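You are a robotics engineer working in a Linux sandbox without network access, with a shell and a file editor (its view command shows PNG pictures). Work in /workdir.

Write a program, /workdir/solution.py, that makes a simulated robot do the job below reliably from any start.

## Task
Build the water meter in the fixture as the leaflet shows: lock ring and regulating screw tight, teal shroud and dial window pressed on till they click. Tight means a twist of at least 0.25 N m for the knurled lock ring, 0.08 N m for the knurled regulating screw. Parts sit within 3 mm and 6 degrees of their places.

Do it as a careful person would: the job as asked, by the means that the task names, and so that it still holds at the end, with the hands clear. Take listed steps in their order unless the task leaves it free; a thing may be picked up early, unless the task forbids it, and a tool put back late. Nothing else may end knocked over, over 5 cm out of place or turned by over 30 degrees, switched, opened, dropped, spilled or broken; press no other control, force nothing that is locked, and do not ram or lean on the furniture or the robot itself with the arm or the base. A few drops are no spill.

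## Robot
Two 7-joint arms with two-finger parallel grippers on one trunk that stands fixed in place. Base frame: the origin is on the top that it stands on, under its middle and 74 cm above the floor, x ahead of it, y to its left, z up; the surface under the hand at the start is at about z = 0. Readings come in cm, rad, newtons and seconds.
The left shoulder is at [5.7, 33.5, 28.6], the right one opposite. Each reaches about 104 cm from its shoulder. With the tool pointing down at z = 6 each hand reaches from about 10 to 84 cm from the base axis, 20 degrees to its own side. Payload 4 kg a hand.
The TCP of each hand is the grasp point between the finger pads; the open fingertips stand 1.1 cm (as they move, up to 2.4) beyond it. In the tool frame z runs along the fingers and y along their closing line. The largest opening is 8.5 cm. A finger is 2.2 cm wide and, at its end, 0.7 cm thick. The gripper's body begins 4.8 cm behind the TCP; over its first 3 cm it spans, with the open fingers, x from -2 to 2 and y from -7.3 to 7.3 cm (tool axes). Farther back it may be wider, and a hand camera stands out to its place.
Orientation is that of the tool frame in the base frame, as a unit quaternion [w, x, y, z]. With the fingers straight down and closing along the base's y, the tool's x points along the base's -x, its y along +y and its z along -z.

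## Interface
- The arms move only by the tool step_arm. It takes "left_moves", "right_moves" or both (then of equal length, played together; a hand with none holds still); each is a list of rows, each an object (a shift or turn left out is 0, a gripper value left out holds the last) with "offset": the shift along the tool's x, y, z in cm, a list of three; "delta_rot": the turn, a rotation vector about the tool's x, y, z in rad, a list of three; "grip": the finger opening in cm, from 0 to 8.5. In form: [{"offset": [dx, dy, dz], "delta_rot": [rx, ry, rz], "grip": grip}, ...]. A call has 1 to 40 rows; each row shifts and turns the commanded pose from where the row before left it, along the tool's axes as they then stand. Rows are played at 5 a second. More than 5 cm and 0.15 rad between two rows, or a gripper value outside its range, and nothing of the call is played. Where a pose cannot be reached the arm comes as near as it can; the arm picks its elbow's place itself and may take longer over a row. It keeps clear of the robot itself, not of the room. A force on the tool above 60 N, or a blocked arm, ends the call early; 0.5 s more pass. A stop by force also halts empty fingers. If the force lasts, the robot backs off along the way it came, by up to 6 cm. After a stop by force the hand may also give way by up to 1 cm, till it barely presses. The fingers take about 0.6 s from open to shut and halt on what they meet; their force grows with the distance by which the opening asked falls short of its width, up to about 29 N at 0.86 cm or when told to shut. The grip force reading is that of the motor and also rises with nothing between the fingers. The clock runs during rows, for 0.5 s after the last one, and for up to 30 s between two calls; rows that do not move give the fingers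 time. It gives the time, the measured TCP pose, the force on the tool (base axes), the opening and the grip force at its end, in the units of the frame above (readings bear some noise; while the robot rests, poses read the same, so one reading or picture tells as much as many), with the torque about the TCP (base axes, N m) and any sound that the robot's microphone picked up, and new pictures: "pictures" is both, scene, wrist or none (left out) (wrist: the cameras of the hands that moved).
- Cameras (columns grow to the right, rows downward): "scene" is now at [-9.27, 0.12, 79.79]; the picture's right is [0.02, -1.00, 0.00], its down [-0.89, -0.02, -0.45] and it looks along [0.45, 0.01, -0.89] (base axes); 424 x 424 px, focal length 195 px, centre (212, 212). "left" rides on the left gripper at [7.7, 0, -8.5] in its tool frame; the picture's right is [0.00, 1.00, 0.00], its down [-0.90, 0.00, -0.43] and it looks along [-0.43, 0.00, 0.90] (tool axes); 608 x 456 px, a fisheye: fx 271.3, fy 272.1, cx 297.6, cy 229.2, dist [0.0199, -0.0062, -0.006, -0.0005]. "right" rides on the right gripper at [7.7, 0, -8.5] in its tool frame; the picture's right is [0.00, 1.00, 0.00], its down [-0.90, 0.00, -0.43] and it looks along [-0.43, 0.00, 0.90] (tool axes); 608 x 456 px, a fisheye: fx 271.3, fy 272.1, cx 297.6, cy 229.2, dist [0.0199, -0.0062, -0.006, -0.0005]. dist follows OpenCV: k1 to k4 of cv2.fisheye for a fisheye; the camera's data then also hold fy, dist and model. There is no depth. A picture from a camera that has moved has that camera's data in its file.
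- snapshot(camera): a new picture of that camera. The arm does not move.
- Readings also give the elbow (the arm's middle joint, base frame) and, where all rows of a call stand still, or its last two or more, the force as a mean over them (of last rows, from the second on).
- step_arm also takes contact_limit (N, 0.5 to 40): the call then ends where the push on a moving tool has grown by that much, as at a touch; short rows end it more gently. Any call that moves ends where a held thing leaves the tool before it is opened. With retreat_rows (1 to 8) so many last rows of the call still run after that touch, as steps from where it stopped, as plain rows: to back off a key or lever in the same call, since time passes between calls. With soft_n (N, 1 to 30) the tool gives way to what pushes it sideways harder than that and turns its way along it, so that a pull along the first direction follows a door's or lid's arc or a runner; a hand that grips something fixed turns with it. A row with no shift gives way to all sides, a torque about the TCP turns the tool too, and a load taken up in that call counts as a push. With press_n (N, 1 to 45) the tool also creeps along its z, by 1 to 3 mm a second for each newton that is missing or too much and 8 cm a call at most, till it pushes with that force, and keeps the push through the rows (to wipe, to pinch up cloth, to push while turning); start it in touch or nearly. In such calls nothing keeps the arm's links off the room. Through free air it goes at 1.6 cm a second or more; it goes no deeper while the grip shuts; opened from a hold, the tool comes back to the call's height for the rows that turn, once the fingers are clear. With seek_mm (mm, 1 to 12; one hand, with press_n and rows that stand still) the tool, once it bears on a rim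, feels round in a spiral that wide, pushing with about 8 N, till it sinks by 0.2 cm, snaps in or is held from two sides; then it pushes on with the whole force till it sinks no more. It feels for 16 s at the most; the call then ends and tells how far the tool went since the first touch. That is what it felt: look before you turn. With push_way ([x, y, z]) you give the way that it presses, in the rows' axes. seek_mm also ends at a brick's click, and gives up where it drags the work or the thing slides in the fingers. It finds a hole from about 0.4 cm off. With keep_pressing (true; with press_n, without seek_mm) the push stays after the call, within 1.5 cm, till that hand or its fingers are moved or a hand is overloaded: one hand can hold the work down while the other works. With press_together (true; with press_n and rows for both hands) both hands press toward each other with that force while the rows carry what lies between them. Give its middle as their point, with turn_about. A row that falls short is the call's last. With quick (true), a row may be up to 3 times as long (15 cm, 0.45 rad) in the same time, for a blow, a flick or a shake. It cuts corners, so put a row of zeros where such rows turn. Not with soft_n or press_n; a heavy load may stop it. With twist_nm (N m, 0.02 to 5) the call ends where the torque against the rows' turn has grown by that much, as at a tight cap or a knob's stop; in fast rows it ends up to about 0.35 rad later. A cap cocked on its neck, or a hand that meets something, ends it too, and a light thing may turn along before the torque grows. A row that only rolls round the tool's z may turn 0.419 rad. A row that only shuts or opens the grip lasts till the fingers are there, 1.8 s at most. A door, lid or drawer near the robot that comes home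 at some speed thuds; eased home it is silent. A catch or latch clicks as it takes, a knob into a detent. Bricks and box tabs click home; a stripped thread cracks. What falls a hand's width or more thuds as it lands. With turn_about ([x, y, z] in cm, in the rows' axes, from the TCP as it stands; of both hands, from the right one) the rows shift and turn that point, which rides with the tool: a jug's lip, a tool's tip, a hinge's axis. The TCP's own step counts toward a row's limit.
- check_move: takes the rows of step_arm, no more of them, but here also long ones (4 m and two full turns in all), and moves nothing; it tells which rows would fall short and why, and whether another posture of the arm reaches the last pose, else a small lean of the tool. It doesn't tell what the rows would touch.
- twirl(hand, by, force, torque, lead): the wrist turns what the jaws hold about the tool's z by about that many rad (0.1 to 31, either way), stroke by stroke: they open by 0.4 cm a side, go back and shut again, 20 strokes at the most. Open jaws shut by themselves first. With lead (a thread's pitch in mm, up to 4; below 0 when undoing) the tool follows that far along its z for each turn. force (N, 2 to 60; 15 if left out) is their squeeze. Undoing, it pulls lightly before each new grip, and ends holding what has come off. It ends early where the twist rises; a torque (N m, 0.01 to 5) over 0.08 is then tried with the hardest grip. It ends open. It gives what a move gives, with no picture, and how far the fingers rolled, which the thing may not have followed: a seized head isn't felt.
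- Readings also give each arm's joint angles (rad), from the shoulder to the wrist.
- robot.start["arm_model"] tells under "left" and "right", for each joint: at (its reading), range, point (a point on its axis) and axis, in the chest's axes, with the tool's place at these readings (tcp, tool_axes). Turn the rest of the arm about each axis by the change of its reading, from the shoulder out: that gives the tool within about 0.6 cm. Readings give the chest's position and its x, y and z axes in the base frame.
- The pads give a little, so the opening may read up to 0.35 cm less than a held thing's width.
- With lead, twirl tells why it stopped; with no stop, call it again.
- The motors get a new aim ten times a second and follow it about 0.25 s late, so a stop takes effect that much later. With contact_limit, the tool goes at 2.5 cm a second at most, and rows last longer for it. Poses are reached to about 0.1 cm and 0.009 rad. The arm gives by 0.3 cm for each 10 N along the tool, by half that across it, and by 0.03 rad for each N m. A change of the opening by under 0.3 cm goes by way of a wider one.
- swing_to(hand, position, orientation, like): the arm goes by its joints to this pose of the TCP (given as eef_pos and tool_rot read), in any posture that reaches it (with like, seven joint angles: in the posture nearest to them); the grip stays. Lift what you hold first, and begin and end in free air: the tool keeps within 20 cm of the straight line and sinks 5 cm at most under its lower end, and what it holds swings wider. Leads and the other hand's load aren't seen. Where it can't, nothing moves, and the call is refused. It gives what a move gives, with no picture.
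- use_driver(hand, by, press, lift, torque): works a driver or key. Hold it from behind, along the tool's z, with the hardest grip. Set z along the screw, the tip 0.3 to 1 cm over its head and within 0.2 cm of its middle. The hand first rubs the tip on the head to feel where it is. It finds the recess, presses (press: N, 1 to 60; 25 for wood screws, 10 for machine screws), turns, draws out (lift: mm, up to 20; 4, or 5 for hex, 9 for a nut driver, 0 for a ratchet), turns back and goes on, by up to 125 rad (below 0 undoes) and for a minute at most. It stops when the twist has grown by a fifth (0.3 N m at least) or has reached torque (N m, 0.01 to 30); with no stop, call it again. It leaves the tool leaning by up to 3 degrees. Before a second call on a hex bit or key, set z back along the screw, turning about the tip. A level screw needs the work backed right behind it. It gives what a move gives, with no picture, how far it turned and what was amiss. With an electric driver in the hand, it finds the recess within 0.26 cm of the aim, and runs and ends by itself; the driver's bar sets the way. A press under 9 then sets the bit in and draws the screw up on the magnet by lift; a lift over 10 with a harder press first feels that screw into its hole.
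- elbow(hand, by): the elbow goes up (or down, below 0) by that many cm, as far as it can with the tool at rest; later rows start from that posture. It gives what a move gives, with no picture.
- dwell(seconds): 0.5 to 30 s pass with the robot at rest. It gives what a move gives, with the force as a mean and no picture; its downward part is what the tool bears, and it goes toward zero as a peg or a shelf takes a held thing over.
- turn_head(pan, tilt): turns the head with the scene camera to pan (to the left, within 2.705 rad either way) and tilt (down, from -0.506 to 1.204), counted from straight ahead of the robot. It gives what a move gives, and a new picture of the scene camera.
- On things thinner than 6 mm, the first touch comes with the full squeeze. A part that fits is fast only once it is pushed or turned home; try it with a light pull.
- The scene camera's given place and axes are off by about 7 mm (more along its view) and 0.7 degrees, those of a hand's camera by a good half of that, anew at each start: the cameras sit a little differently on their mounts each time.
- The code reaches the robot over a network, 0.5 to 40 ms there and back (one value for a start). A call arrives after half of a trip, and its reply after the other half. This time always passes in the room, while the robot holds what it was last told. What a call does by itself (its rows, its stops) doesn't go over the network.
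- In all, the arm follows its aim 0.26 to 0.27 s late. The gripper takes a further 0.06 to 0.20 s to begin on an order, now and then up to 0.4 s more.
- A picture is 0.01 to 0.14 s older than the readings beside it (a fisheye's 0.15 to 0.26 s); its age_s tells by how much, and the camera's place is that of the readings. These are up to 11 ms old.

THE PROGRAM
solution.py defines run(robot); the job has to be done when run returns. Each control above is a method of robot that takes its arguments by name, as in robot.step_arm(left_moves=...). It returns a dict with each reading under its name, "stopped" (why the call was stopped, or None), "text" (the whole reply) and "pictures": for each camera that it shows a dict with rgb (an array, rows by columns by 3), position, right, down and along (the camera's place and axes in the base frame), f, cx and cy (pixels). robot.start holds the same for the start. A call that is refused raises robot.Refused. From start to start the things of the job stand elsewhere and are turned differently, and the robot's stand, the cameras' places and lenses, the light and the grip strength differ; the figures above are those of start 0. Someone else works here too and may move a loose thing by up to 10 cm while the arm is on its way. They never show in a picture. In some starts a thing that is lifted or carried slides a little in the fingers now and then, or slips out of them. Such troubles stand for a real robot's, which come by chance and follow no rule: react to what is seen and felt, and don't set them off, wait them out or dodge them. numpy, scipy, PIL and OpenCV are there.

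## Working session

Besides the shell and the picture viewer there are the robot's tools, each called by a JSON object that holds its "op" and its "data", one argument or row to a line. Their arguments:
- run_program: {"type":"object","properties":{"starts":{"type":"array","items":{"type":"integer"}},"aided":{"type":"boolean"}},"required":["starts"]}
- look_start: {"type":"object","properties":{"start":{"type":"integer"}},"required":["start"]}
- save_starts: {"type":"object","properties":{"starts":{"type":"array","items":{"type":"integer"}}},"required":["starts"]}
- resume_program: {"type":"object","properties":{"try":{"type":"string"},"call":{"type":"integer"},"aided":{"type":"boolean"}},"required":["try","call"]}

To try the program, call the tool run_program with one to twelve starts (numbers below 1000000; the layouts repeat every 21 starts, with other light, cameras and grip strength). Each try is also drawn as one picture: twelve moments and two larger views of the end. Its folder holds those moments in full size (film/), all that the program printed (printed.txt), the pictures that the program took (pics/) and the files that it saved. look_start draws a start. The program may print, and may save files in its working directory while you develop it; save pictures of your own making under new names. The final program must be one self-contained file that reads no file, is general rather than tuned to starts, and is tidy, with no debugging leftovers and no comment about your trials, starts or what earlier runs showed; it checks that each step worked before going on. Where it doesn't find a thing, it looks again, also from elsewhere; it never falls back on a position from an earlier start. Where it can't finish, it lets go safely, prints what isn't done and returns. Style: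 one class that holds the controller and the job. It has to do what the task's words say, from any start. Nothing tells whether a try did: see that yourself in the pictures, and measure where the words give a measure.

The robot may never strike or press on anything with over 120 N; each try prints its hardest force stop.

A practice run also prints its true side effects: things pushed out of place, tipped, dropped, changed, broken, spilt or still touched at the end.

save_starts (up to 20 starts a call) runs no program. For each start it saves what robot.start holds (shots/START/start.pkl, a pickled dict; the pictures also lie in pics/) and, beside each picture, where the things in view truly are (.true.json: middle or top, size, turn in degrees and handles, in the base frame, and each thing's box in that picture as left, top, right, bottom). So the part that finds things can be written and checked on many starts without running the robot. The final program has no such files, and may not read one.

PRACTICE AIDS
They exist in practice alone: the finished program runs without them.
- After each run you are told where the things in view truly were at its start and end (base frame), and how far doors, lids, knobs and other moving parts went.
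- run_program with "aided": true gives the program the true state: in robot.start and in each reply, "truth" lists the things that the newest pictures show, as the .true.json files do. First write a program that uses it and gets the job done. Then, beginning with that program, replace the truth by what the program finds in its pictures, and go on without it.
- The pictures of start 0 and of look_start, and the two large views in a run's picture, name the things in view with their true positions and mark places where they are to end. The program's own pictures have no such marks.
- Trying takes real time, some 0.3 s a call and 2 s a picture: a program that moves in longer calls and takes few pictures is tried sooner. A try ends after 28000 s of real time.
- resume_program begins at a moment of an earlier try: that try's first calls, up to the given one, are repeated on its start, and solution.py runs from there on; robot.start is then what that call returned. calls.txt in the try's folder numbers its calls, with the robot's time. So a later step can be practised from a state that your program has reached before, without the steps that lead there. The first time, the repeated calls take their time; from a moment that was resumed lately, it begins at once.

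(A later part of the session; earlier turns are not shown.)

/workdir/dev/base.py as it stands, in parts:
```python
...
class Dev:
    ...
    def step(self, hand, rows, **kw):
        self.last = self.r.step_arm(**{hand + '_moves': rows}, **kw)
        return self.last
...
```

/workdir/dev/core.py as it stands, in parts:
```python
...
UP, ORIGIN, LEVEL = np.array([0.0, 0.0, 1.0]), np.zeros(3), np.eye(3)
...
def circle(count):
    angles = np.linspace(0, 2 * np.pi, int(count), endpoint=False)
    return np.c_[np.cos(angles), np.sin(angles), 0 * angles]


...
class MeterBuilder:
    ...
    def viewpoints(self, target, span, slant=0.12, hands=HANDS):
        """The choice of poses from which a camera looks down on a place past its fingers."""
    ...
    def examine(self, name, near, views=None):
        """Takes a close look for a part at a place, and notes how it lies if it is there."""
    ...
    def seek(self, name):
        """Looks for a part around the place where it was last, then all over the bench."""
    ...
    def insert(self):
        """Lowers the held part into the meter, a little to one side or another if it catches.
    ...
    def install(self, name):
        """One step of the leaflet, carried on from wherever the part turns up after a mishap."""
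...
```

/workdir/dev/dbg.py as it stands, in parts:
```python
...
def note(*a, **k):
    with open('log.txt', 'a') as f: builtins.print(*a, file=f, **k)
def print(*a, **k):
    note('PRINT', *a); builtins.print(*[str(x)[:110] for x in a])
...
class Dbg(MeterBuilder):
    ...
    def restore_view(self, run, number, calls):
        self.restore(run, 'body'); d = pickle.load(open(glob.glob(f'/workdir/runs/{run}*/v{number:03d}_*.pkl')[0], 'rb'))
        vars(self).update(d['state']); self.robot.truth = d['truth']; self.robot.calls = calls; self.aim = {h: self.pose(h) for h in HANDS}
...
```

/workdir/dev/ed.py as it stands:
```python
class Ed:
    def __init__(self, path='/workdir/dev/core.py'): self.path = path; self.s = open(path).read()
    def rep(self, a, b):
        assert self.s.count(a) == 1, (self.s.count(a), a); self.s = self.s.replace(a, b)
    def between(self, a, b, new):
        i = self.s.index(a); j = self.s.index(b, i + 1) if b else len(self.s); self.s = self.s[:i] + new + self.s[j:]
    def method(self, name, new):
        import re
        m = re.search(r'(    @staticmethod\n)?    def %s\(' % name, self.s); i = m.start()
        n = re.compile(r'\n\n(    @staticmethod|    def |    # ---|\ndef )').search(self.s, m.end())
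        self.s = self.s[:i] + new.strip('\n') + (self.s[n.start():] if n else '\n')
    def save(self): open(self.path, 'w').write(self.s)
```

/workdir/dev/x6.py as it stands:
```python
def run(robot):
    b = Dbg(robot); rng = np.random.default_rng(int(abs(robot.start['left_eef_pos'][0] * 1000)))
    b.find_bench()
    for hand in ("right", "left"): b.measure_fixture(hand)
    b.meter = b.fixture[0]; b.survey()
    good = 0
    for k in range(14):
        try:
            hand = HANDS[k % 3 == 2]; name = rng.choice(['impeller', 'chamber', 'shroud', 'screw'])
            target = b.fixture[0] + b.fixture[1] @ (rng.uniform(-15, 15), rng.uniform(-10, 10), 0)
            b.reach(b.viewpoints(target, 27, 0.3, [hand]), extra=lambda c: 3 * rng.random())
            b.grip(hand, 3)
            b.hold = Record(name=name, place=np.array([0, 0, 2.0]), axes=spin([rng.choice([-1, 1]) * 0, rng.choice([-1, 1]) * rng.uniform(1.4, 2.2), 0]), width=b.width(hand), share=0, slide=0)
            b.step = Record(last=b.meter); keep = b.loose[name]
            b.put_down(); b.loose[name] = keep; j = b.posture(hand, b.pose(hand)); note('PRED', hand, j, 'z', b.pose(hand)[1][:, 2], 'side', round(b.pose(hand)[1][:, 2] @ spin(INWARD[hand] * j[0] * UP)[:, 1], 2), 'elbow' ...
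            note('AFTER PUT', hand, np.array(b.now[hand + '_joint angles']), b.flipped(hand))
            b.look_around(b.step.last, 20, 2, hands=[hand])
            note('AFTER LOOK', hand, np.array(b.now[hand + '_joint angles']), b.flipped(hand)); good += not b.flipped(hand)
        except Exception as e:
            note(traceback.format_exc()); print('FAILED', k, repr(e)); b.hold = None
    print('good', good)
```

```bash
cd /workdir; for s in 119 101 100 108; do echo == $s swings $(grep -c "\] swing" runs/051_start$s/log.txt); grep "leant\|refused" runs/051_start$s/log.txt; grep ELBOW runs/051_start$s/log.txt | awk '$3 > 38' | cut -c1-120; grep "AFTER PUT" runs/051_start$s/log.txt | sed 's/  */ /g; s/AFTER PUT //' | paste - - | cut -c1-150; done
```

```text
== 119 swings 5
      ELBOW left 38.7 [23.55, 31.28, 66.69] [ 0.12  0.44 -0.22  1.13  0.09  1.57  0.14] 
left [ 0.93 0.98 0.12 1.92 0.08 -0.85 -0.13] True	left [ 1.81 1.37 1. 1.78 0.31 0.6 -2.09] False
right [ 0.07 1.01 -0.49 1.2 0.37 1.47 -0.22] False	left [ 0.63 1.08 -0.13 1.36 -0.21 -0.29 0.3 ] True
left [ 0.51 0.84 -0.07 1.45 0.12 0.5 -0.12] False	right [-0.01 0.76 -0.43 1.69 0.38 0.69 0.28] False
left [ 0.63 0.87 -0.28 1.39 0.32 1.13 0.21] False	left [ 0.54 1.14 -0.14 0.89 -0.04 1.75 -0.29] False
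right [ 0.36 0.79 -0.24 1.59 0.24 0.41 -0.01] False	left [ 0.82 0.83 -0.05 1.94 -0.02 -0.5 0.06] True
left [ 0.35 0.65 -0.13 2.15 0.29 -0.3 -0.03] True	right [-0.14 1.19 -0.7 1. 0.25 1.62 2.38] False
left [ 1.18 1.23 0.64 0.9 -0.15 1.77 -2.44] False	left [ 1.74 1.13 -0.2 1.64 1.43 1.42 -2.77] False
== 101 swings 2
      ELBOW left 38.8 [23.75, 31.29, 66.64] [ 0.12  0.44 -0.23  1.13  0.09  1.58  0.14] 
left [ 0.5 1.17 -0.09 0.84 -0.04 1.79 -0.21] False	left [ 1.32 1.2 0.58 1.04 -0.13 1.79 -2.57] False
right [ 0.29 0.8 -0.2 1.91 -0.12 -0.32 0.27] True	left [ 0.92 1.09 -0.35 1.17 0.19 1.69 -0.22] False
left [ 0.45 1.1 -0.23 0.97 0.06 1.66 -0.28] False	right [ 0.05 0.77 -0.44 1.68 0.43 0.78 0.71] False
left [ 0.67 0.65 -0.07 1.83 0.19 0.59 -0.88] False	left [ 0.98 1.11 -0.38 1.08 0.43 1.78 0.03] False
right [ 0.19 0.77 -0.28 1.86 0.34 -0.09 0.01] True	left [ 0.46 0.74 -0.29 1.67 0.24 0.68 0.38] False
left [ 1.16 1.03 -0.23 1.24 0.47 1.63 0.24] False	right [ 0.85 1.04 -0.33 1.16 0.24 1.61 -0.14] False
left [ 1.09 1.09 -0.11 1.09 0.25 1.73 0.16] False	left [ 0.56 1.17 0.02 0.75 -0.13 1.76 -0.18] False
== 100 swings 4
left [ 0.71 0.83 -0.16 1.45 0.18 1.1 0.11] False	left [ 0.99 0.96 -0.1 1.41 0.42 1.49 0.3 ] False
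right [ 0.3 1.21 -0.07 0.67 0.16 1.8 0.18] False	left [0.61 1.22 0.04 0.56 0.1 1.66 0.45] False
left [ 0.63 1.02 0.05 1.02 -0.1 0.79 0.15] False	right [-0.76 1.57 -1.17 1.26 0.3 1.63 2.01] False
left [ 0.69 0.73 0.31 2.12 0.43 -0.51 -0.47] True	left [ 0.72 0.72 -0.13 1.68 0.12 0.86 -0.04] False
right [0.36 1.15 0.04 0.93 0.1 1.81 0.19] False	left [ 0.44 0.92 -0.19 1.55 -0.2 -0.08 0.41] True
left [ 1.23 0.78 -0.1 1.87 0.75 1.15 0.41] False	right [-0.36 1.05 -0.84 1.98 -0.4 -0.55 1.11] True
left [ 0.86 0.84 -0.02 1.52 0.27 1.25 0.37] False	left [ 0.55 1.12 0.06 0.77 -0.01 1.47 0.18] False
== 108 swings 1
left [-0.38 1.35 -1.27 1.46 0.64 1.63 2.04] False	left [ 0.34 0.68 -0.49 1.91 0.38 0.73 -0.88] False
right [ 1.33 0.66 0.45 2.2 0.49 -0.35 -0.7 ] True	left [-0.26 1.42 -1.12 1.93 0.42 1.3 1.97] False
left [ 0.69 1.02 -0.03 1.16 0.13 1.61 0.12] False	right [ 1.09 0.91 0.34 1.48 -0.01 1.39 -2.7 ] False
left [ 0.67 0.94 -0.06 1.3 0.13 1.45 0.11] False	left [ 0.28 0.67 -0.48 1.93 0.2 0.51 0.92] False
right [ 0.67 1.03 -0.34 1.09 0.27 1.5 -0.13] False	left [-0.4 1.05 -0.91 1.67 0.28 1.18 2.08] False
left [ 0.52 0.64 -0.18 1.89 0.22 0.73 0.21] False	right [ 0.71 1.32 -1.09 1.11 0.52 1.7 2.2 ] False
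left [ 1.32 1.09 -0.04 0.99 0.17 1.7 0.18] False	left [ 0.69 0.7 0.18 1.75 -0.14 1.03 0.09] False
```

```bash
cd /workdir; ls runs/047_start109/film runs/047_start118/film | head -40; python - <<'EOF'
from PIL import Image
import glob
ims = [Image.open(sorted(glob.glob(f'/workdir/runs/{r}/pics/*scene*.png'))[-1]).convert('RGB').resize((640, 640)) for r in ('047_start109', '047_start118')]
o = Image.new('RGB', (1280, 640)); [o.paste(im, (640 * i, 0)) for i, im in enumerate(ims)]; o.save('/workdir/pics/benches.png')
EOF
grep -n "TOSSED\|PRINT" runs/047_start109/log.txt | cut -c1-160; grep -n "fit strainer\|shoved\|TOSSED" runs/047_start111/log.txt | head -8 | cut -c1-200; ls runs/047_start111/v0[23]*
```

```text
runs/047_start109/film:
00_0s.png
01_47s.png
02_103s.png
03_221s.png
04_339s.png
05_590s.png
06_944s.png
07_1193s.png
08_1470s.png
09_1821s.png
10_2251s.png
11_2647s.png

runs/047_start118/film:
00_0s.png
01_27s.png
02_84s.png
03_165s.png
04_270s.png
05_379s.png
06_588s.png
07_809s.png
08_1052s.png
09_1238s.png
10_1524s.png
11_1731s.png
131:PRINT Trying again: the fingers did not get the impeller.
151:TOSSED impeller 11 15
152:PRINT Trying again: tossed impeller 11/15.
284:TOSSED seal 9 21
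285:PRINT Trying again: tossed seal 9/21.
436:TOSSED lock 9 9
437:PRINT Trying again: tossed lock 9/9.
499:TOSSED shroud 12 14
500:PRINT Trying again: tossed shroud 12/14.
659:PRINT While looking for the shroud: no arm gets there.
874:PRINT Stopped: the shroud was not found. Not built in: shroud, window, screw.
880:PRINT built 10 time 2647.4 real 2709 cpu 702
84:TOSSED strainer 8 10
97:[280 #150] fit strainer [22.8   5.95  3.84] off seat [0.3  0.84 2.34] tilt 93.896 share 0.628 look 1.335 colour 0.771 merit 76.245
102:[304 #155] shoved strainer [22.67  5.38  8.4 ] [-0.8  0.   0. ] [21.86  5.29  8.21]
109:[329 #172] fit strainer [22.81  5.95  3.61] off seat [0.31 0.85 2.11] tilt 90.915 share 0.61 look 1.23 colour 0.721 merit 46.827
114:[353 #177] shoved strainer [22.53  5.    8.13] [ 0.69 -0.4   0.  ] [23.12  4.82  8.21]
120:[372 #193] fit strainer [22.83  5.98  3.56] off seat [0.33 0.88 2.06] tilt 90.701 share 0.614 look 1.359 colour 0.805 merit 70.994
125:[395 #198] shoved strainer [22.38  5.13  8.09] [ 0.69 -0.4   0.  ] [23.01  4.81  8.23]
132:[422 #215] fit strainer [22.82  5.97  3.78] off seat [0.32 0.87 2.28] tilt 90.545 share 0.631 look 1.354 colour 0.755 merit 67.752
runs/047_start111/v020_body_check_hold.pkl
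runs/047_start111/v021_body_advance.pkl
runs/047_start111/v022_body_advance.pkl
runs/047_start111/v023_body_look_at_boss.pkl
runs/047_start111/v024_body_look_at_boss.pkl
runs/047_start111/v025_strainer_approach.pkl
runs/047_start111/v026_strainer_pick.pkl
runs/047_start111/v027_strainer_seek.pkl
runs/047_start111/v028_strainer_seek.pkl
runs/047_start111/v029_strainer_examine.pkl
runs/047_start111/v030_strainer_examine.pkl
runs/047_start111/v031_strainer_examine.pkl
runs/047_start111/v032_strainer_examine.pkl
runs/047_start111/v033_strainer_examine.pkl
runs/047_start111/v034_strainer_examine.pkl
runs/047_start111/v035_strainer_examine.pkl
runs/047_start111/v036_strainer_examine.pkl
runs/047_start111/v037_strainer_examine.pkl
runs/047_start111/v038_strainer_examine.pkl
runs/047_start111/v039_strainer_examine.pkl
```

View /workdir/runs/047_start109/film.png

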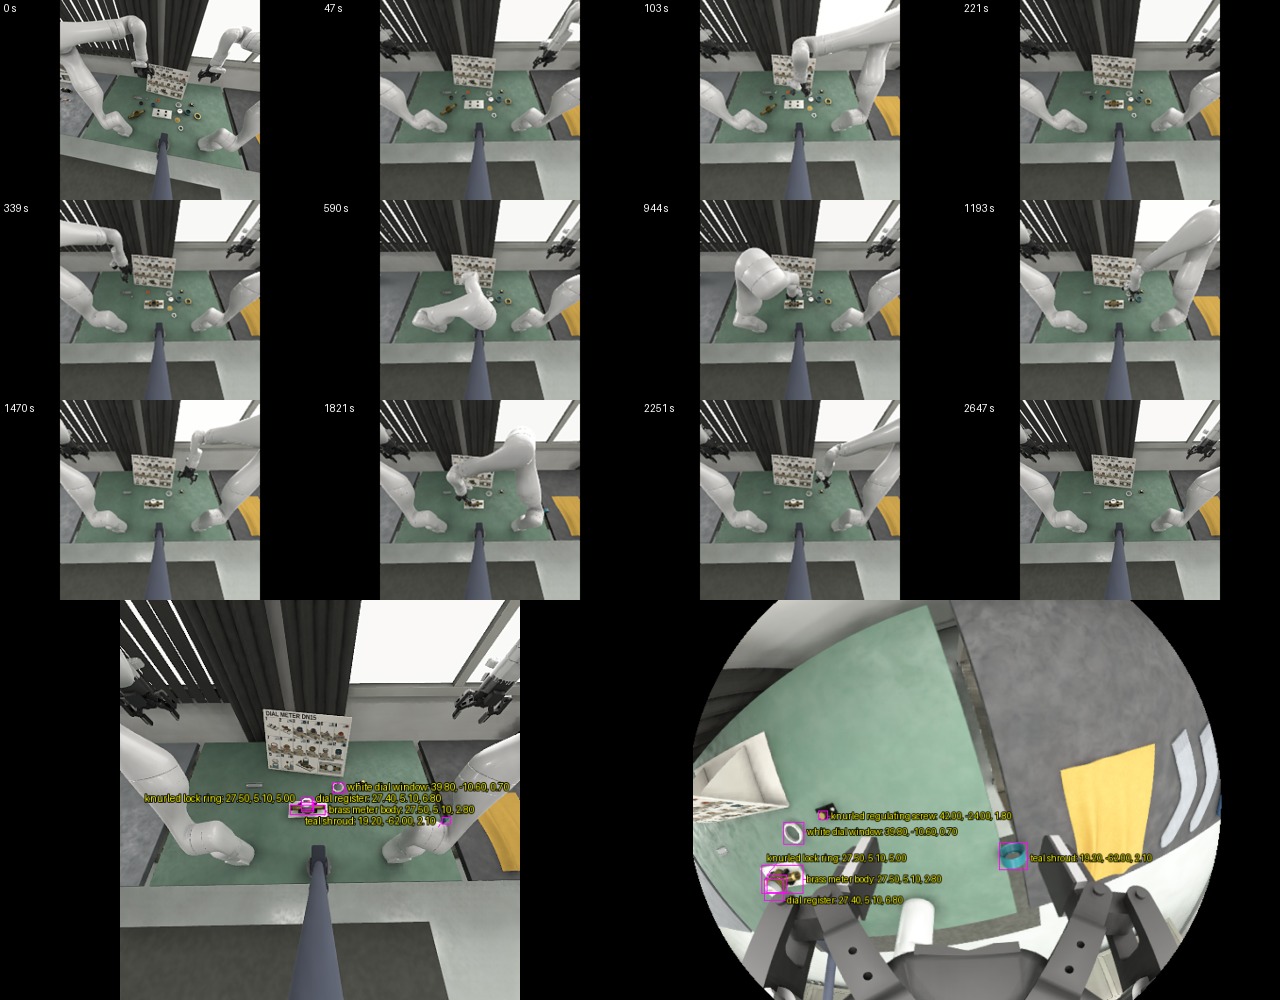

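```bash
cd /workdir; cat > dev/m42.py <<'EOF'
import sys; sys.path.insert(0, '/workdir/dev')
from ed import Ed
e = Ed()
e.method('stations', '''
    def stations(self, *places):
        """Places on the bench, given along and across the fixture."""
        return [self.fixture[0] + self.fixture[1] @ (u, v, 0) for u, v in places]
''')
e.rep('''        stops, views = [stop for stop in (self.viewpoints(target, 34) for target in self.stations()) if stop], []
''', '''        stops, views = list(filter(None, (self.viewpoints(target, 34) for target in self.stations(*OUTLOOKS)))), []
''')
e.rep('''        for centre in [self.step.last, self.step.source, *self.stations(), self.step.last]:
''', '''        last = self.step.last
        for centre in [last, self.step.source, *self.stations(*OUTLOOKS), last, *self.stations(*OUTSKIRTS)]:
''')
e.rep('[centre] * (centre is self.step.last)', '[centre] * (centre is last)')
e.rep('''ELBOW_ROOM = 38.5''', '''OUTLOOKS = ((0, -8), (-26, -8), (-26, 11), (0, 11), (26, 11), (26, -8))  # from over these, that area can be seen
OUTSKIRTS = ((48, -8), (48, 14), (-48, 14), (-48, -8))  # and from over these, the ends of the bench
ELBOW_ROOM = 38.5''')
e.rep('''        for across in (np.roll(circle(4), 1, 1) if name == "body" else circle(24)) @ axes.T:
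''', '''        for across in (np.roll(circle(4), 1, 1) if name == "body" else np.vstack([circle(24), UP])) @ axes.T:
''')
e.save()
EOF
python dev/m42.py; awk 'length > 120 && !/self.log/' dev/core.py
sed -n 495,512p runs/047_start109/log.txt | cut -c1-140; ls runs/047_start109/ | grep shroud | head -8; grep -n "^ *8[0-9][0-9] " runs/047_start109/calls.txt | sed -n 1,3p
```

```text
[1248 #745] trim 2 [0.01 0.01 0.09]
[1249 #746] gripped shroud 5.88 6.0 35.5 [0.01 0.01 0.09]
[1250 #748] held shroud 0.703 [ 0.02 -0.01  0.  ]
[1252 #749] move right [ 32.58 -20.13   5.1 ] miss [ 0.08 -0.02  0.  ] [ 0.02 -0.15  0.  ] F [-1.2, -0.1, 0.0] None
TOSSED shroud 12 14
PRINT Trying again: tossed shroud 12/14.
[1257 #751] move right [27.61  5.16 13.18] miss [ 0.    0.01 -0.06] [0. 0. 0.] F [-0.3, 0.1, -0.3] None
[1260 #753] move right [27.61  5.18 16.7 ] miss [-0.14  0.09  0.11] [0. 0. 0.] F [-0.2, -0.4, 0.8] None
[1264 #756] move right [31.37  8.28 22.97] miss [-0.15  0.11 -0.05] [ 0.05 -0.23  0.21] F [-0.7, -0.3, -0.3] None
[1268 #760] move right [27.46  5.28 23.51] miss [-0.02 -0.02 -0.09] [0.14 0.38 0.02] F [-0.1, 1.2, -0.6] None
[1270 #762] upright hunch shroud 0 None
[1272 #764] move right [27.37  6.11 17.01] miss [ 0.02  0.06 -0.02] [-0.15  0.13 -0.04] F [-0.2, -0.1, -0.4] None
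[1278 #768] move right [28.31  4.48 17.01] miss [-0.02 -0.11 -0.08] [-0.32 -0.31 -0.23] F [-0.3, 0.5, 0.3] None
[1286 #772] move right [26.54  5.13 17.01] miss [ 0.1  -0.16 -0.01] [ 0.8 -0.2 -0.6] F [0.4, 0.2, 0.0] None
[1287 #774] fit shroud [27.44  5.13  4.85] off seat [-0.1   0.01 -1.25] tilt 0.304 share 0.466 look 0.367 colour 0.0 merit 2.629
    truth False err [ 8.25 67.14  4.15] tilt 90 yaw -90.0 
[1287 #774] hunch shroud 0.622 [39.62 -9.71  1.15]
[1312 #776] move right [40.39 -9.07 10.66] miss [-0.05  0.02 -0.1 ] [ 0.19  0.07 -0.02] F [-0.5, -0.4, -0.2] None
state_shroud.pkl
v111_shroud_approach.pkl
v112_shroud_pick.pkl
v113_shroud_seek.pkl
v114_shroud_seek.pkl
v115_shroud_examine.pkl
v116_shroud_examine.pkl
v117_shroud_examine.pkl
800:800 1367.2 s step_arm
801:801 1367.3 s check_move
802:802 1371.7 s step_arm
```

```bash
cd /workdir; cat > dev/x2.py <<'EOF'
def run(robot):
    t = robot.start['time']
    run, number, calls, _, names = min([('047_start111', 31, 150, 280, ['strainer', 'chamber']), ('047_start109', 114, 762, 1270, ['shroud', 'window'])], key=lambda e: abs(e[3] - t))
    b = Dbg(robot); b.restore_view(run, number, calls); b.tag = names[0]
    try:
        if names[0] == 'shroud':
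            global OUTLOOKS
            keep = OUTLOOKS; OUTLOOKS = (); b.step.last = b.step.source = b.stations((48, -8))[0]
            b.seek('shroud'); OUTLOOKS = keep
        else:
            b.examine(names[0], b.meter + 3.7 * UP)
        for name in names:
            b.install(name)
    except Exception as e:
        note(traceback.format_exc()); print('FAILED', repr(e))
EOF
cat dev/core.py dev/dbg.py dev/x2.py > solution.py
```

```text
(no output)
```

{"op": "resume_program", "data": {
  "try": "047_start111",
  "call": 150,
  "aided": true
}}

```text
start 111: the program ran to its end; ended at 466 s after 123 calls; force stops 0; side effects: none; picture: runs/052_start111/film.png
truly, at the start (base frame, cm): brass meter body middle [9.7, 17.7, 1.8], turned -66.0 degrees; blue strainer ring middle [28.3, 19.3, 0.9], turned -81.0 degrees; black measuring chamber middle [24.1, 27.1, 0.9], turned -58.0 degrees; white impeller middle [27.9, 38.4, 1.4], turned -96.0 degrees; orange chamber cover middle [36.3, 19.4, 0.7], turned -81.0 degrees; red seal ring middle [36.4, 37.6, 0.6], turned -111.0 degrees; brass sealing plate middle [20.5, -12.8, 0.7], turned -88.0 degrees; steel shield ring middle [13.0, -11.9, 0.5], turned -105.0 degrees; dial register middle [32.4, -0.5, 1.6], turned -82.0 degrees; knurled lock ring middle [21.6, -29.7, 1.1], turned -88.0 degrees; teal shroud middle [32.5, -9.6, 1.4], turned -82.0 degrees; white dial window middle [44.5, -13.3, 0.7], turned -79.0 degrees; knurled regulating screw middle [37.0, -24.0, 1.8], turned -90.0 degrees; leaflet middle [54.2, 15.2, 13.3], turned -82.0 degrees
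truly, at the end (base frame, cm): brass meter body middle [22.5, 5.1, 2.8], turned -90.0 degrees; blue strainer ring middle [22.5, 5.1, 2.4], turned -146.0 degrees; black measuring chamber middle [22.5, 5.1, 2.4], turned -70.0 degrees; white impeller middle [27.9, 38.4, 1.4], turned -96.0 degrees; orange chamber cover middle [36.3, 19.4, 0.7], turned -81.0 degrees; brass sealing plate middle [20.5, -12.8, 0.7], turned -88.0 degrees; steel shield ring middle [13.0, -11.9, 0.5], turned -105.0 degrees; dial register middle [32.4, -0.5, 1.6], turned -82.0 degrees; knurled lock ring middle [21.6, -29.7, 1.1], turned -88.0 degrees; teal shroud middle [32.5, -9.6, 1.4], turned -82.0 degrees; white dial window middle [44.5, -13.3, 0.7], turned -79.0 degrees; leaflet middle [54.2, 15.2, 13.3], turned -82.0 degrees
```

```bash
cd /workdir; grep -v "\] move\|\] trim" runs/052*/log.txt | cut -c1-200 | head -70
```

```text
[297 #162] fit strainer [22.11  4.28  3.87] off seat [-0.39 -0.82  2.37] tilt 87.868 share 0.61 look 1.293 colour 0.791 merit 70.011
    truth True err [-0.06 -0.08  0.2 ] tilt 95 yaw -13.0 
CHECKPOINT strainer 162
[317 #165] salvage strainer 13.64 right [22.77  4.85  7.12] [ 0.01  0.03 -1.  ] 1.69 24
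[328 #175] gripped strainer 1.8 1.69 24.1 [ 0.   -0.06  0.06]
   >> 177 check_move ['right hand would fall short: row 9, 10, 11 (row 9: joint 6 at its end (1 is at the shoulder); short by 1.3 cm and 0.192 rad; another posture of the arm reaches the last pose)']
[329 #177] check right hand would fall short: row 9, 10, 11 (row 9: joint 6 at its end (1 is at the shoulder); short by 1.3 cm and 0.192 rad; another posture of the arm reaches the last pose)
[341 #181] put down strainer [ 27.64 -22.87   0.  ] [-0.02 -0.08  0.03] 33.588 [-0.65 -0.51 -0.56]
[361 #197] fit strainer [ 27.55 -23.05   0.  ] off seat [  5.05 -28.15  -1.5 ] tilt 0.0 share 0.93 look 1.453 colour 0.892 merit 231.246
    truth True err [ 0.05 -0.05 -0.  ] tilt 180 yaw -168.0 
[375 #202] spot strainer [np.float32(0.81), np.float32(0.81)] [ 27.55 -23.     0.  ] 0.904 0.3
[386 #212] gripped strainer 4.36 4.4 23.9 [-0.02 -0.04 -0.04]
[387 #214] held strainer 0.694 [0.   0.03 0.  ]
[394 #218] hold strainer 0.002 0.678 0.694 4.36
[400 #223] lowered strainer [0.1  0.06 0.09] [0.2, 0.4, -0.4] 4.36
[412 #235] fit strainer [22.56  5.07  1.65] off seat [ 0.06 -0.03  0.15] tilt 0.272 share 0.724 look 1.221 colour 0.529 merit 142.339
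    truth True err [-0.04 -0.04  0.15] tilt 180 yaw -146.0 
[412 #235] host body [0.01 0.09 1.  ] 0.649 [ 0.06 -0.03  0.15] 0.272
TRUTH strainer [0.08 0.09] [1.5, 3.3] 180 -146.0
CHECKPOINT chamber 235
[429 #241] spot chamber [np.float32(0.59), np.float32(0.59)] [24.15 27.13  0.  ] 0.704 0.3
[440 #250] gripped chamber 3.76 3.8 23.7 [ 0.01 -0.02  0.07]
[441 #252] held chamber 0.673 [0.03 0.04 0.  ]
[446 #256] hold chamber -0.019 0.63 0.673 3.76
[454 #261] lowered chamber [-0.    0.03 -0.06] [0.6, -1.1, 0.7] 3.76
[466 #273] fit chamber [22.5   5.08  1.43] off seat [-0.02 -0.01 -0.07] tilt 0.319 share 0.626 look 0.947 colour 0.721 merit 75.275
    truth True err [-0.   -0.01 -0.07] tilt 0 yaw -70.0 
[466 #273] host body [-0.01  0.05  1.  ] 0.718 [-0.02 -0.01 -0.07] 0.319
TRUTH chamber [-0.02  0.09] [1.5, 3.3] 0 -70.0
```

{"op": "resume_program", "data": {
  "try": "047_start109",
  "call": 762,
  "aided": true
}}

```text
start 109: the program ran to its end; ended at 1510 s after 131 calls; force stops 0; side effects: none; picture: runs/053_start109/film.png
truly, at the start (base frame, cm): brass meter body middle [22.4, 29.1, 1.8], turned -53.0 degrees; blue strainer ring middle [35.4, 15.7, 0.9], turned -75.0 degrees; black measuring chamber middle [35.4, 28.6, 0.9], turned -112.0 degrees; white impeller middle [42.2, 24.5, 1.4], turned -103.0 degrees; orange chamber cover middle [42.1, 11.7, 0.7], turned -81.0 degrees; red seal ring middle [41.8, 38.6, 0.6], turned -96.0 degrees; brass sealing plate middle [23.4, -10.6, 0.7], turned -114.0 degrees; steel shield ring middle [16.0, -13.9, 0.5], turned -96.0 degrees; dial register middle [31.9, -12.0, 1.6], turned -83.0 degrees; knurled lock ring middle [29.8, -29.1, 1.1], turned -116.0 degrees; teal shroud middle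 [32.6, -20.1, 1.4], turned -83.0 degrees; white dial window middle [39.8, -10.6, 0.7], turned -83.0 degrees; knurled regulating screw middle [42.0, -24.0, 1.8], turned -90.0 degrees; leaflet middle [59.1, 5.4, 13.3], turned -99.0 degrees
truly, at the end (base frame, cm): brass meter body middle [27.5, 5.1, 2.8], turned -89.0 degrees; dial register middle [27.5, 5.2, 6.8], turned -89.0 degrees; knurled lock ring middle [27.5, 5.1, 5.0], turned -90.0 degrees; teal shroud middle [27.5, 5.1, 7.5], turned 28.0 degrees; white dial window middle [27.5, 5.1, 9.2], turned -52.0 degrees; knurled regulating screw middle [42.0, -24.0, 1.8], turned -90.0 degrees; leaflet middle [59.1, 5.4, 13.3], turned -99.0 degrees
```

```bash
cd /workdir; grep -v "\] move\|\] trim" runs/053*/log.txt | cut -c1-200 | head -70
```

```text
      ELBOW left -2.3 [25.09, 36.25, 65.95] [-0.14  0.46  0.67  1.15  2.86 -1.61 -2.71] FLIPPED
[1285 #764] swing left [-0.02  0.01 -0.03] [-0.517, 0.428, -0.003, 1.141, -0.002, 1.571, 0.211] [20.89, 42.13, 66.93]
[1296 #772] upright hunch shroud 0 None
[1296 #772] hunch shroud 0.855 [ 19.37 -62.08   2.65]
[1316 #784] fit shroud [ 20.58 -61.96   2.2 ] off seat [ -6.97 -67.08  -3.9 ] tilt 89.69 share 0.501 look 1.109 colour 0.937 merit 9.997
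    truth True err [-0.02  0.    0.11] tilt 90 yaw -90.0 
CHECKPOINT shroud 784
[1329 #786] salvage shroud 9.174 right [ 18.7  -62.34   3.63] [ 0.42  0.21 -0.88] 5.939 161
[1336 #791] gripped shroud 5.96 5.939 36.1 [-0.02 -0.01  0.11]
[1356 #797] put down shroud [ 17.64 -19.88   0.  ] [-0.01 -0.02  0.17] 0.247 [-0.9  -0.02 -0.43]
   >> 803 elbow ['right hand out of reach, approached as far as the arm can: row 1']
[1370 #803] elbow right [-0.88, 0.525, -0.709, 1.105, 0.332, 1.627, -0.037] [-0.836, 0.503, -0.607, 1.11, 0.279, 1.613, 0.003]
[1389 #815] fit shroud [ 17.62 -19.97   0.  ] off seat [ -9.92 -25.1   -6.1 ] tilt 0.0 share 0.689 look 1.524 colour 0.903 merit 207.238
    truth True err [0.02 0.03 0.  ] tilt 0 yaw 8.0 
[1398 #819] spot shroud [np.float32(0.84), np.float32(0.84)] [ 17.63 -19.99   0.  ] 0.734 0.3
[1408 #826] gripped shroud 5.97 6.0 35.6 [ 0.01 -0.08 -0.03]
[1409 #828] held shroud 0.743 [ 0.05 -0.04  0.  ]
[1415 #832] hold shroud -0.013 0.81 0.743 5.97
   >> 835 step_arm ['heard: snap']
[1424 #835] lowered shroud [-0.01 -0.09 -0.19] [-0.4, -1.2, -0.3] 5.97
[1440 #844] pressed shroud 0.014 ['snap']
[1447 #852] fit shroud [27.53  5.12  6.08] off seat [-0.01 -0.   -0.02] tilt 0.432 share 0.692 look 1.152 colour 0.729 merit 173.681
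    truth True err [ 0.03  0.03 -0.02] tilt 0 yaw 28.0 
[1447 #852] host shroud [0.01 0.13 6.1 ] 0.654 [-0.01 -0.   -0.02] 0.432
TRUTH shroud [-0.02  0.1 ] [6.1, 8.9] 0 28.0
CHECKPOINT window 852
[1465 #857] spot window [np.float32(0.35), np.float32(0.35)] [ 39.78 -10.65   0.  ] 0.914 0.3
[1475 #865] gripped window 5.81 5.8 35.7 [ 0.04  0.02 -0.02]
[1476 #867] held window 0.782 [0.07 0.03 0.  ]
[1482 #871] hold window 0.009 0.834 0.782 5.81
[1487 #876] lowered window [-0.01  0.02  0.08] [-0.4, -0.4, -0.4] 5.81
   >> 883 step_arm ['heard: snap']
[1503 #885] pressed window -0.002 ['snap']
[1510 #893] fit window [27.5   5.12  8.53] off seat [-0.02 -0.01  0.  ] tilt 0.241 share 0.764 look 0.877 colour 0.338 merit 152.056
    truth True err [ 0.    0.02 -0.02] tilt 0 yaw -52.0 
[1510 #893] host shroud [0.01 0.18 6.1 ] 0.417 [-0.02 -0.01  0.  ] 0.241
TRUTH window [-0.02  0.1 ] [8.5, 9.8] 0 -52.0
```

```bash
cd /workdir; cp dev/core.py dev/core_v7.py; cat dev/clean.py; python dev/clean.py; wc -l solution.py; awk 'length > 120' solution.py | wc -l; grep -n "log\|truth\|pickle\|open(" solution.py; tail -25 solution.py; python -m pyflakes solution.py 2>&1 | head
```

```text
"""core.py -> solution.py without the logging"""
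import ast, re, sys
src = open('/workdir/dev/core.py').read(); lines = src.split('\n'); drop = set()
def is_log(n): return isinstance(n, ast.Expr) and isinstance(n.value, ast.Call) and getattr(n.value.func, 'attr', '') == 'log' and getattr(n.value.func.value, 'id', '') == 'self'
for n in ast.walk(ast.parse(src)):
    if is_log(n) or isinstance(n, ast.If) and not n.orelse and all(map(is_log, n.body)): drop |= set(range(n.lineno - 1, n.end_lineno))
    if isinstance(n, ast.FunctionDef) and n.name == 'log': drop |= set(range(n.lineno - 1, n.end_lineno + 1))
out = '\n'.join(l for i, l in enumerate(lines) if i not in drop).rstrip('\n') + '\n\n\ndef run(robot):\n    MeterBuilder(robot).work()\n'
assert 'self.log' not in out and max(map(len, out.split('\n'))) <= 120
tree = ast.parse(out)
# unused names
for f in [n for n in ast.walk(tree) if isinstance(n, ast.FunctionDef)]:
    stored = {n.id for n in ast.walk(f) if isinstance(n, ast.Name) and isinstance(n.ctx, ast.Store)} | {a.arg for a in f.args.args}
    loaded = {n.id for n in ast.walk(f) if isinstance(n, ast.Name) and isinstance(n.ctx, ast.Load)}
    if stored - loaded - {'_'}: print('unused in', f.name, stored - loaded - {'_'})
    if f.name not in ('run', '__init__') and len(re.findall(r'\b%s\b' % f.name, out)) < 2: print('unused function', f.name)
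for name in set(re.findall(r'\b[A-Z][A-Z_]{2,}\b', out)):
    if len(re.findall(r'\b%s\b' % name, out)) < 2 and not re.search(r'cv2\.' + name, out): print('unused constant', name)
open(sys.argv[1] if len(sys.argv) > 1 else '/workdir/solution.py', 'w').write(out); print(len(out.split('\n')), 'lines')
1808 lines
1807 solution.py
0
43:# Red and blue against green, on a log scale.
148:    light = np.log(rgb + 8)
503:        light = cv2.GaussianBlur(np.log(ground.rgb + 8), (0, 0), 0.8)
634:        marks = cv2.morphologyEx(light, cv2.MORPH_BLACKHAT, np.ones((19, 19)))
950:            shades = [np.log(self.sample(view.rgb, self.project(view, face[None]))[..., 1] + 8) for view in views]
        self.find_bench()
        for hand in ("right", "left"):
            self.measure_fixture(hand)
        self.meter = self.fixture[0]
        self.survey()
        for name in PARTS:
            self.install(name)

    def work(self):
        """Does the job, or as much of it as can be done, and takes the hands clear."""
        try:
            self.build()
            print("The meter is built.")
        except MISHAPS as trouble:
            print(f"Stopped: {trouble}. Not built in: {', '.join(name for name in PARTS if name not in self.built)}.")
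        try:
            if self.active:
                self.let_go()
                self.park(self.active)
        except MISHAPS as trouble:
            print(f"While withdrawing: {trouble}.")


def run(robot):
    MeterBuilder(robot).work()
python3.13: No module named pyflakes
```

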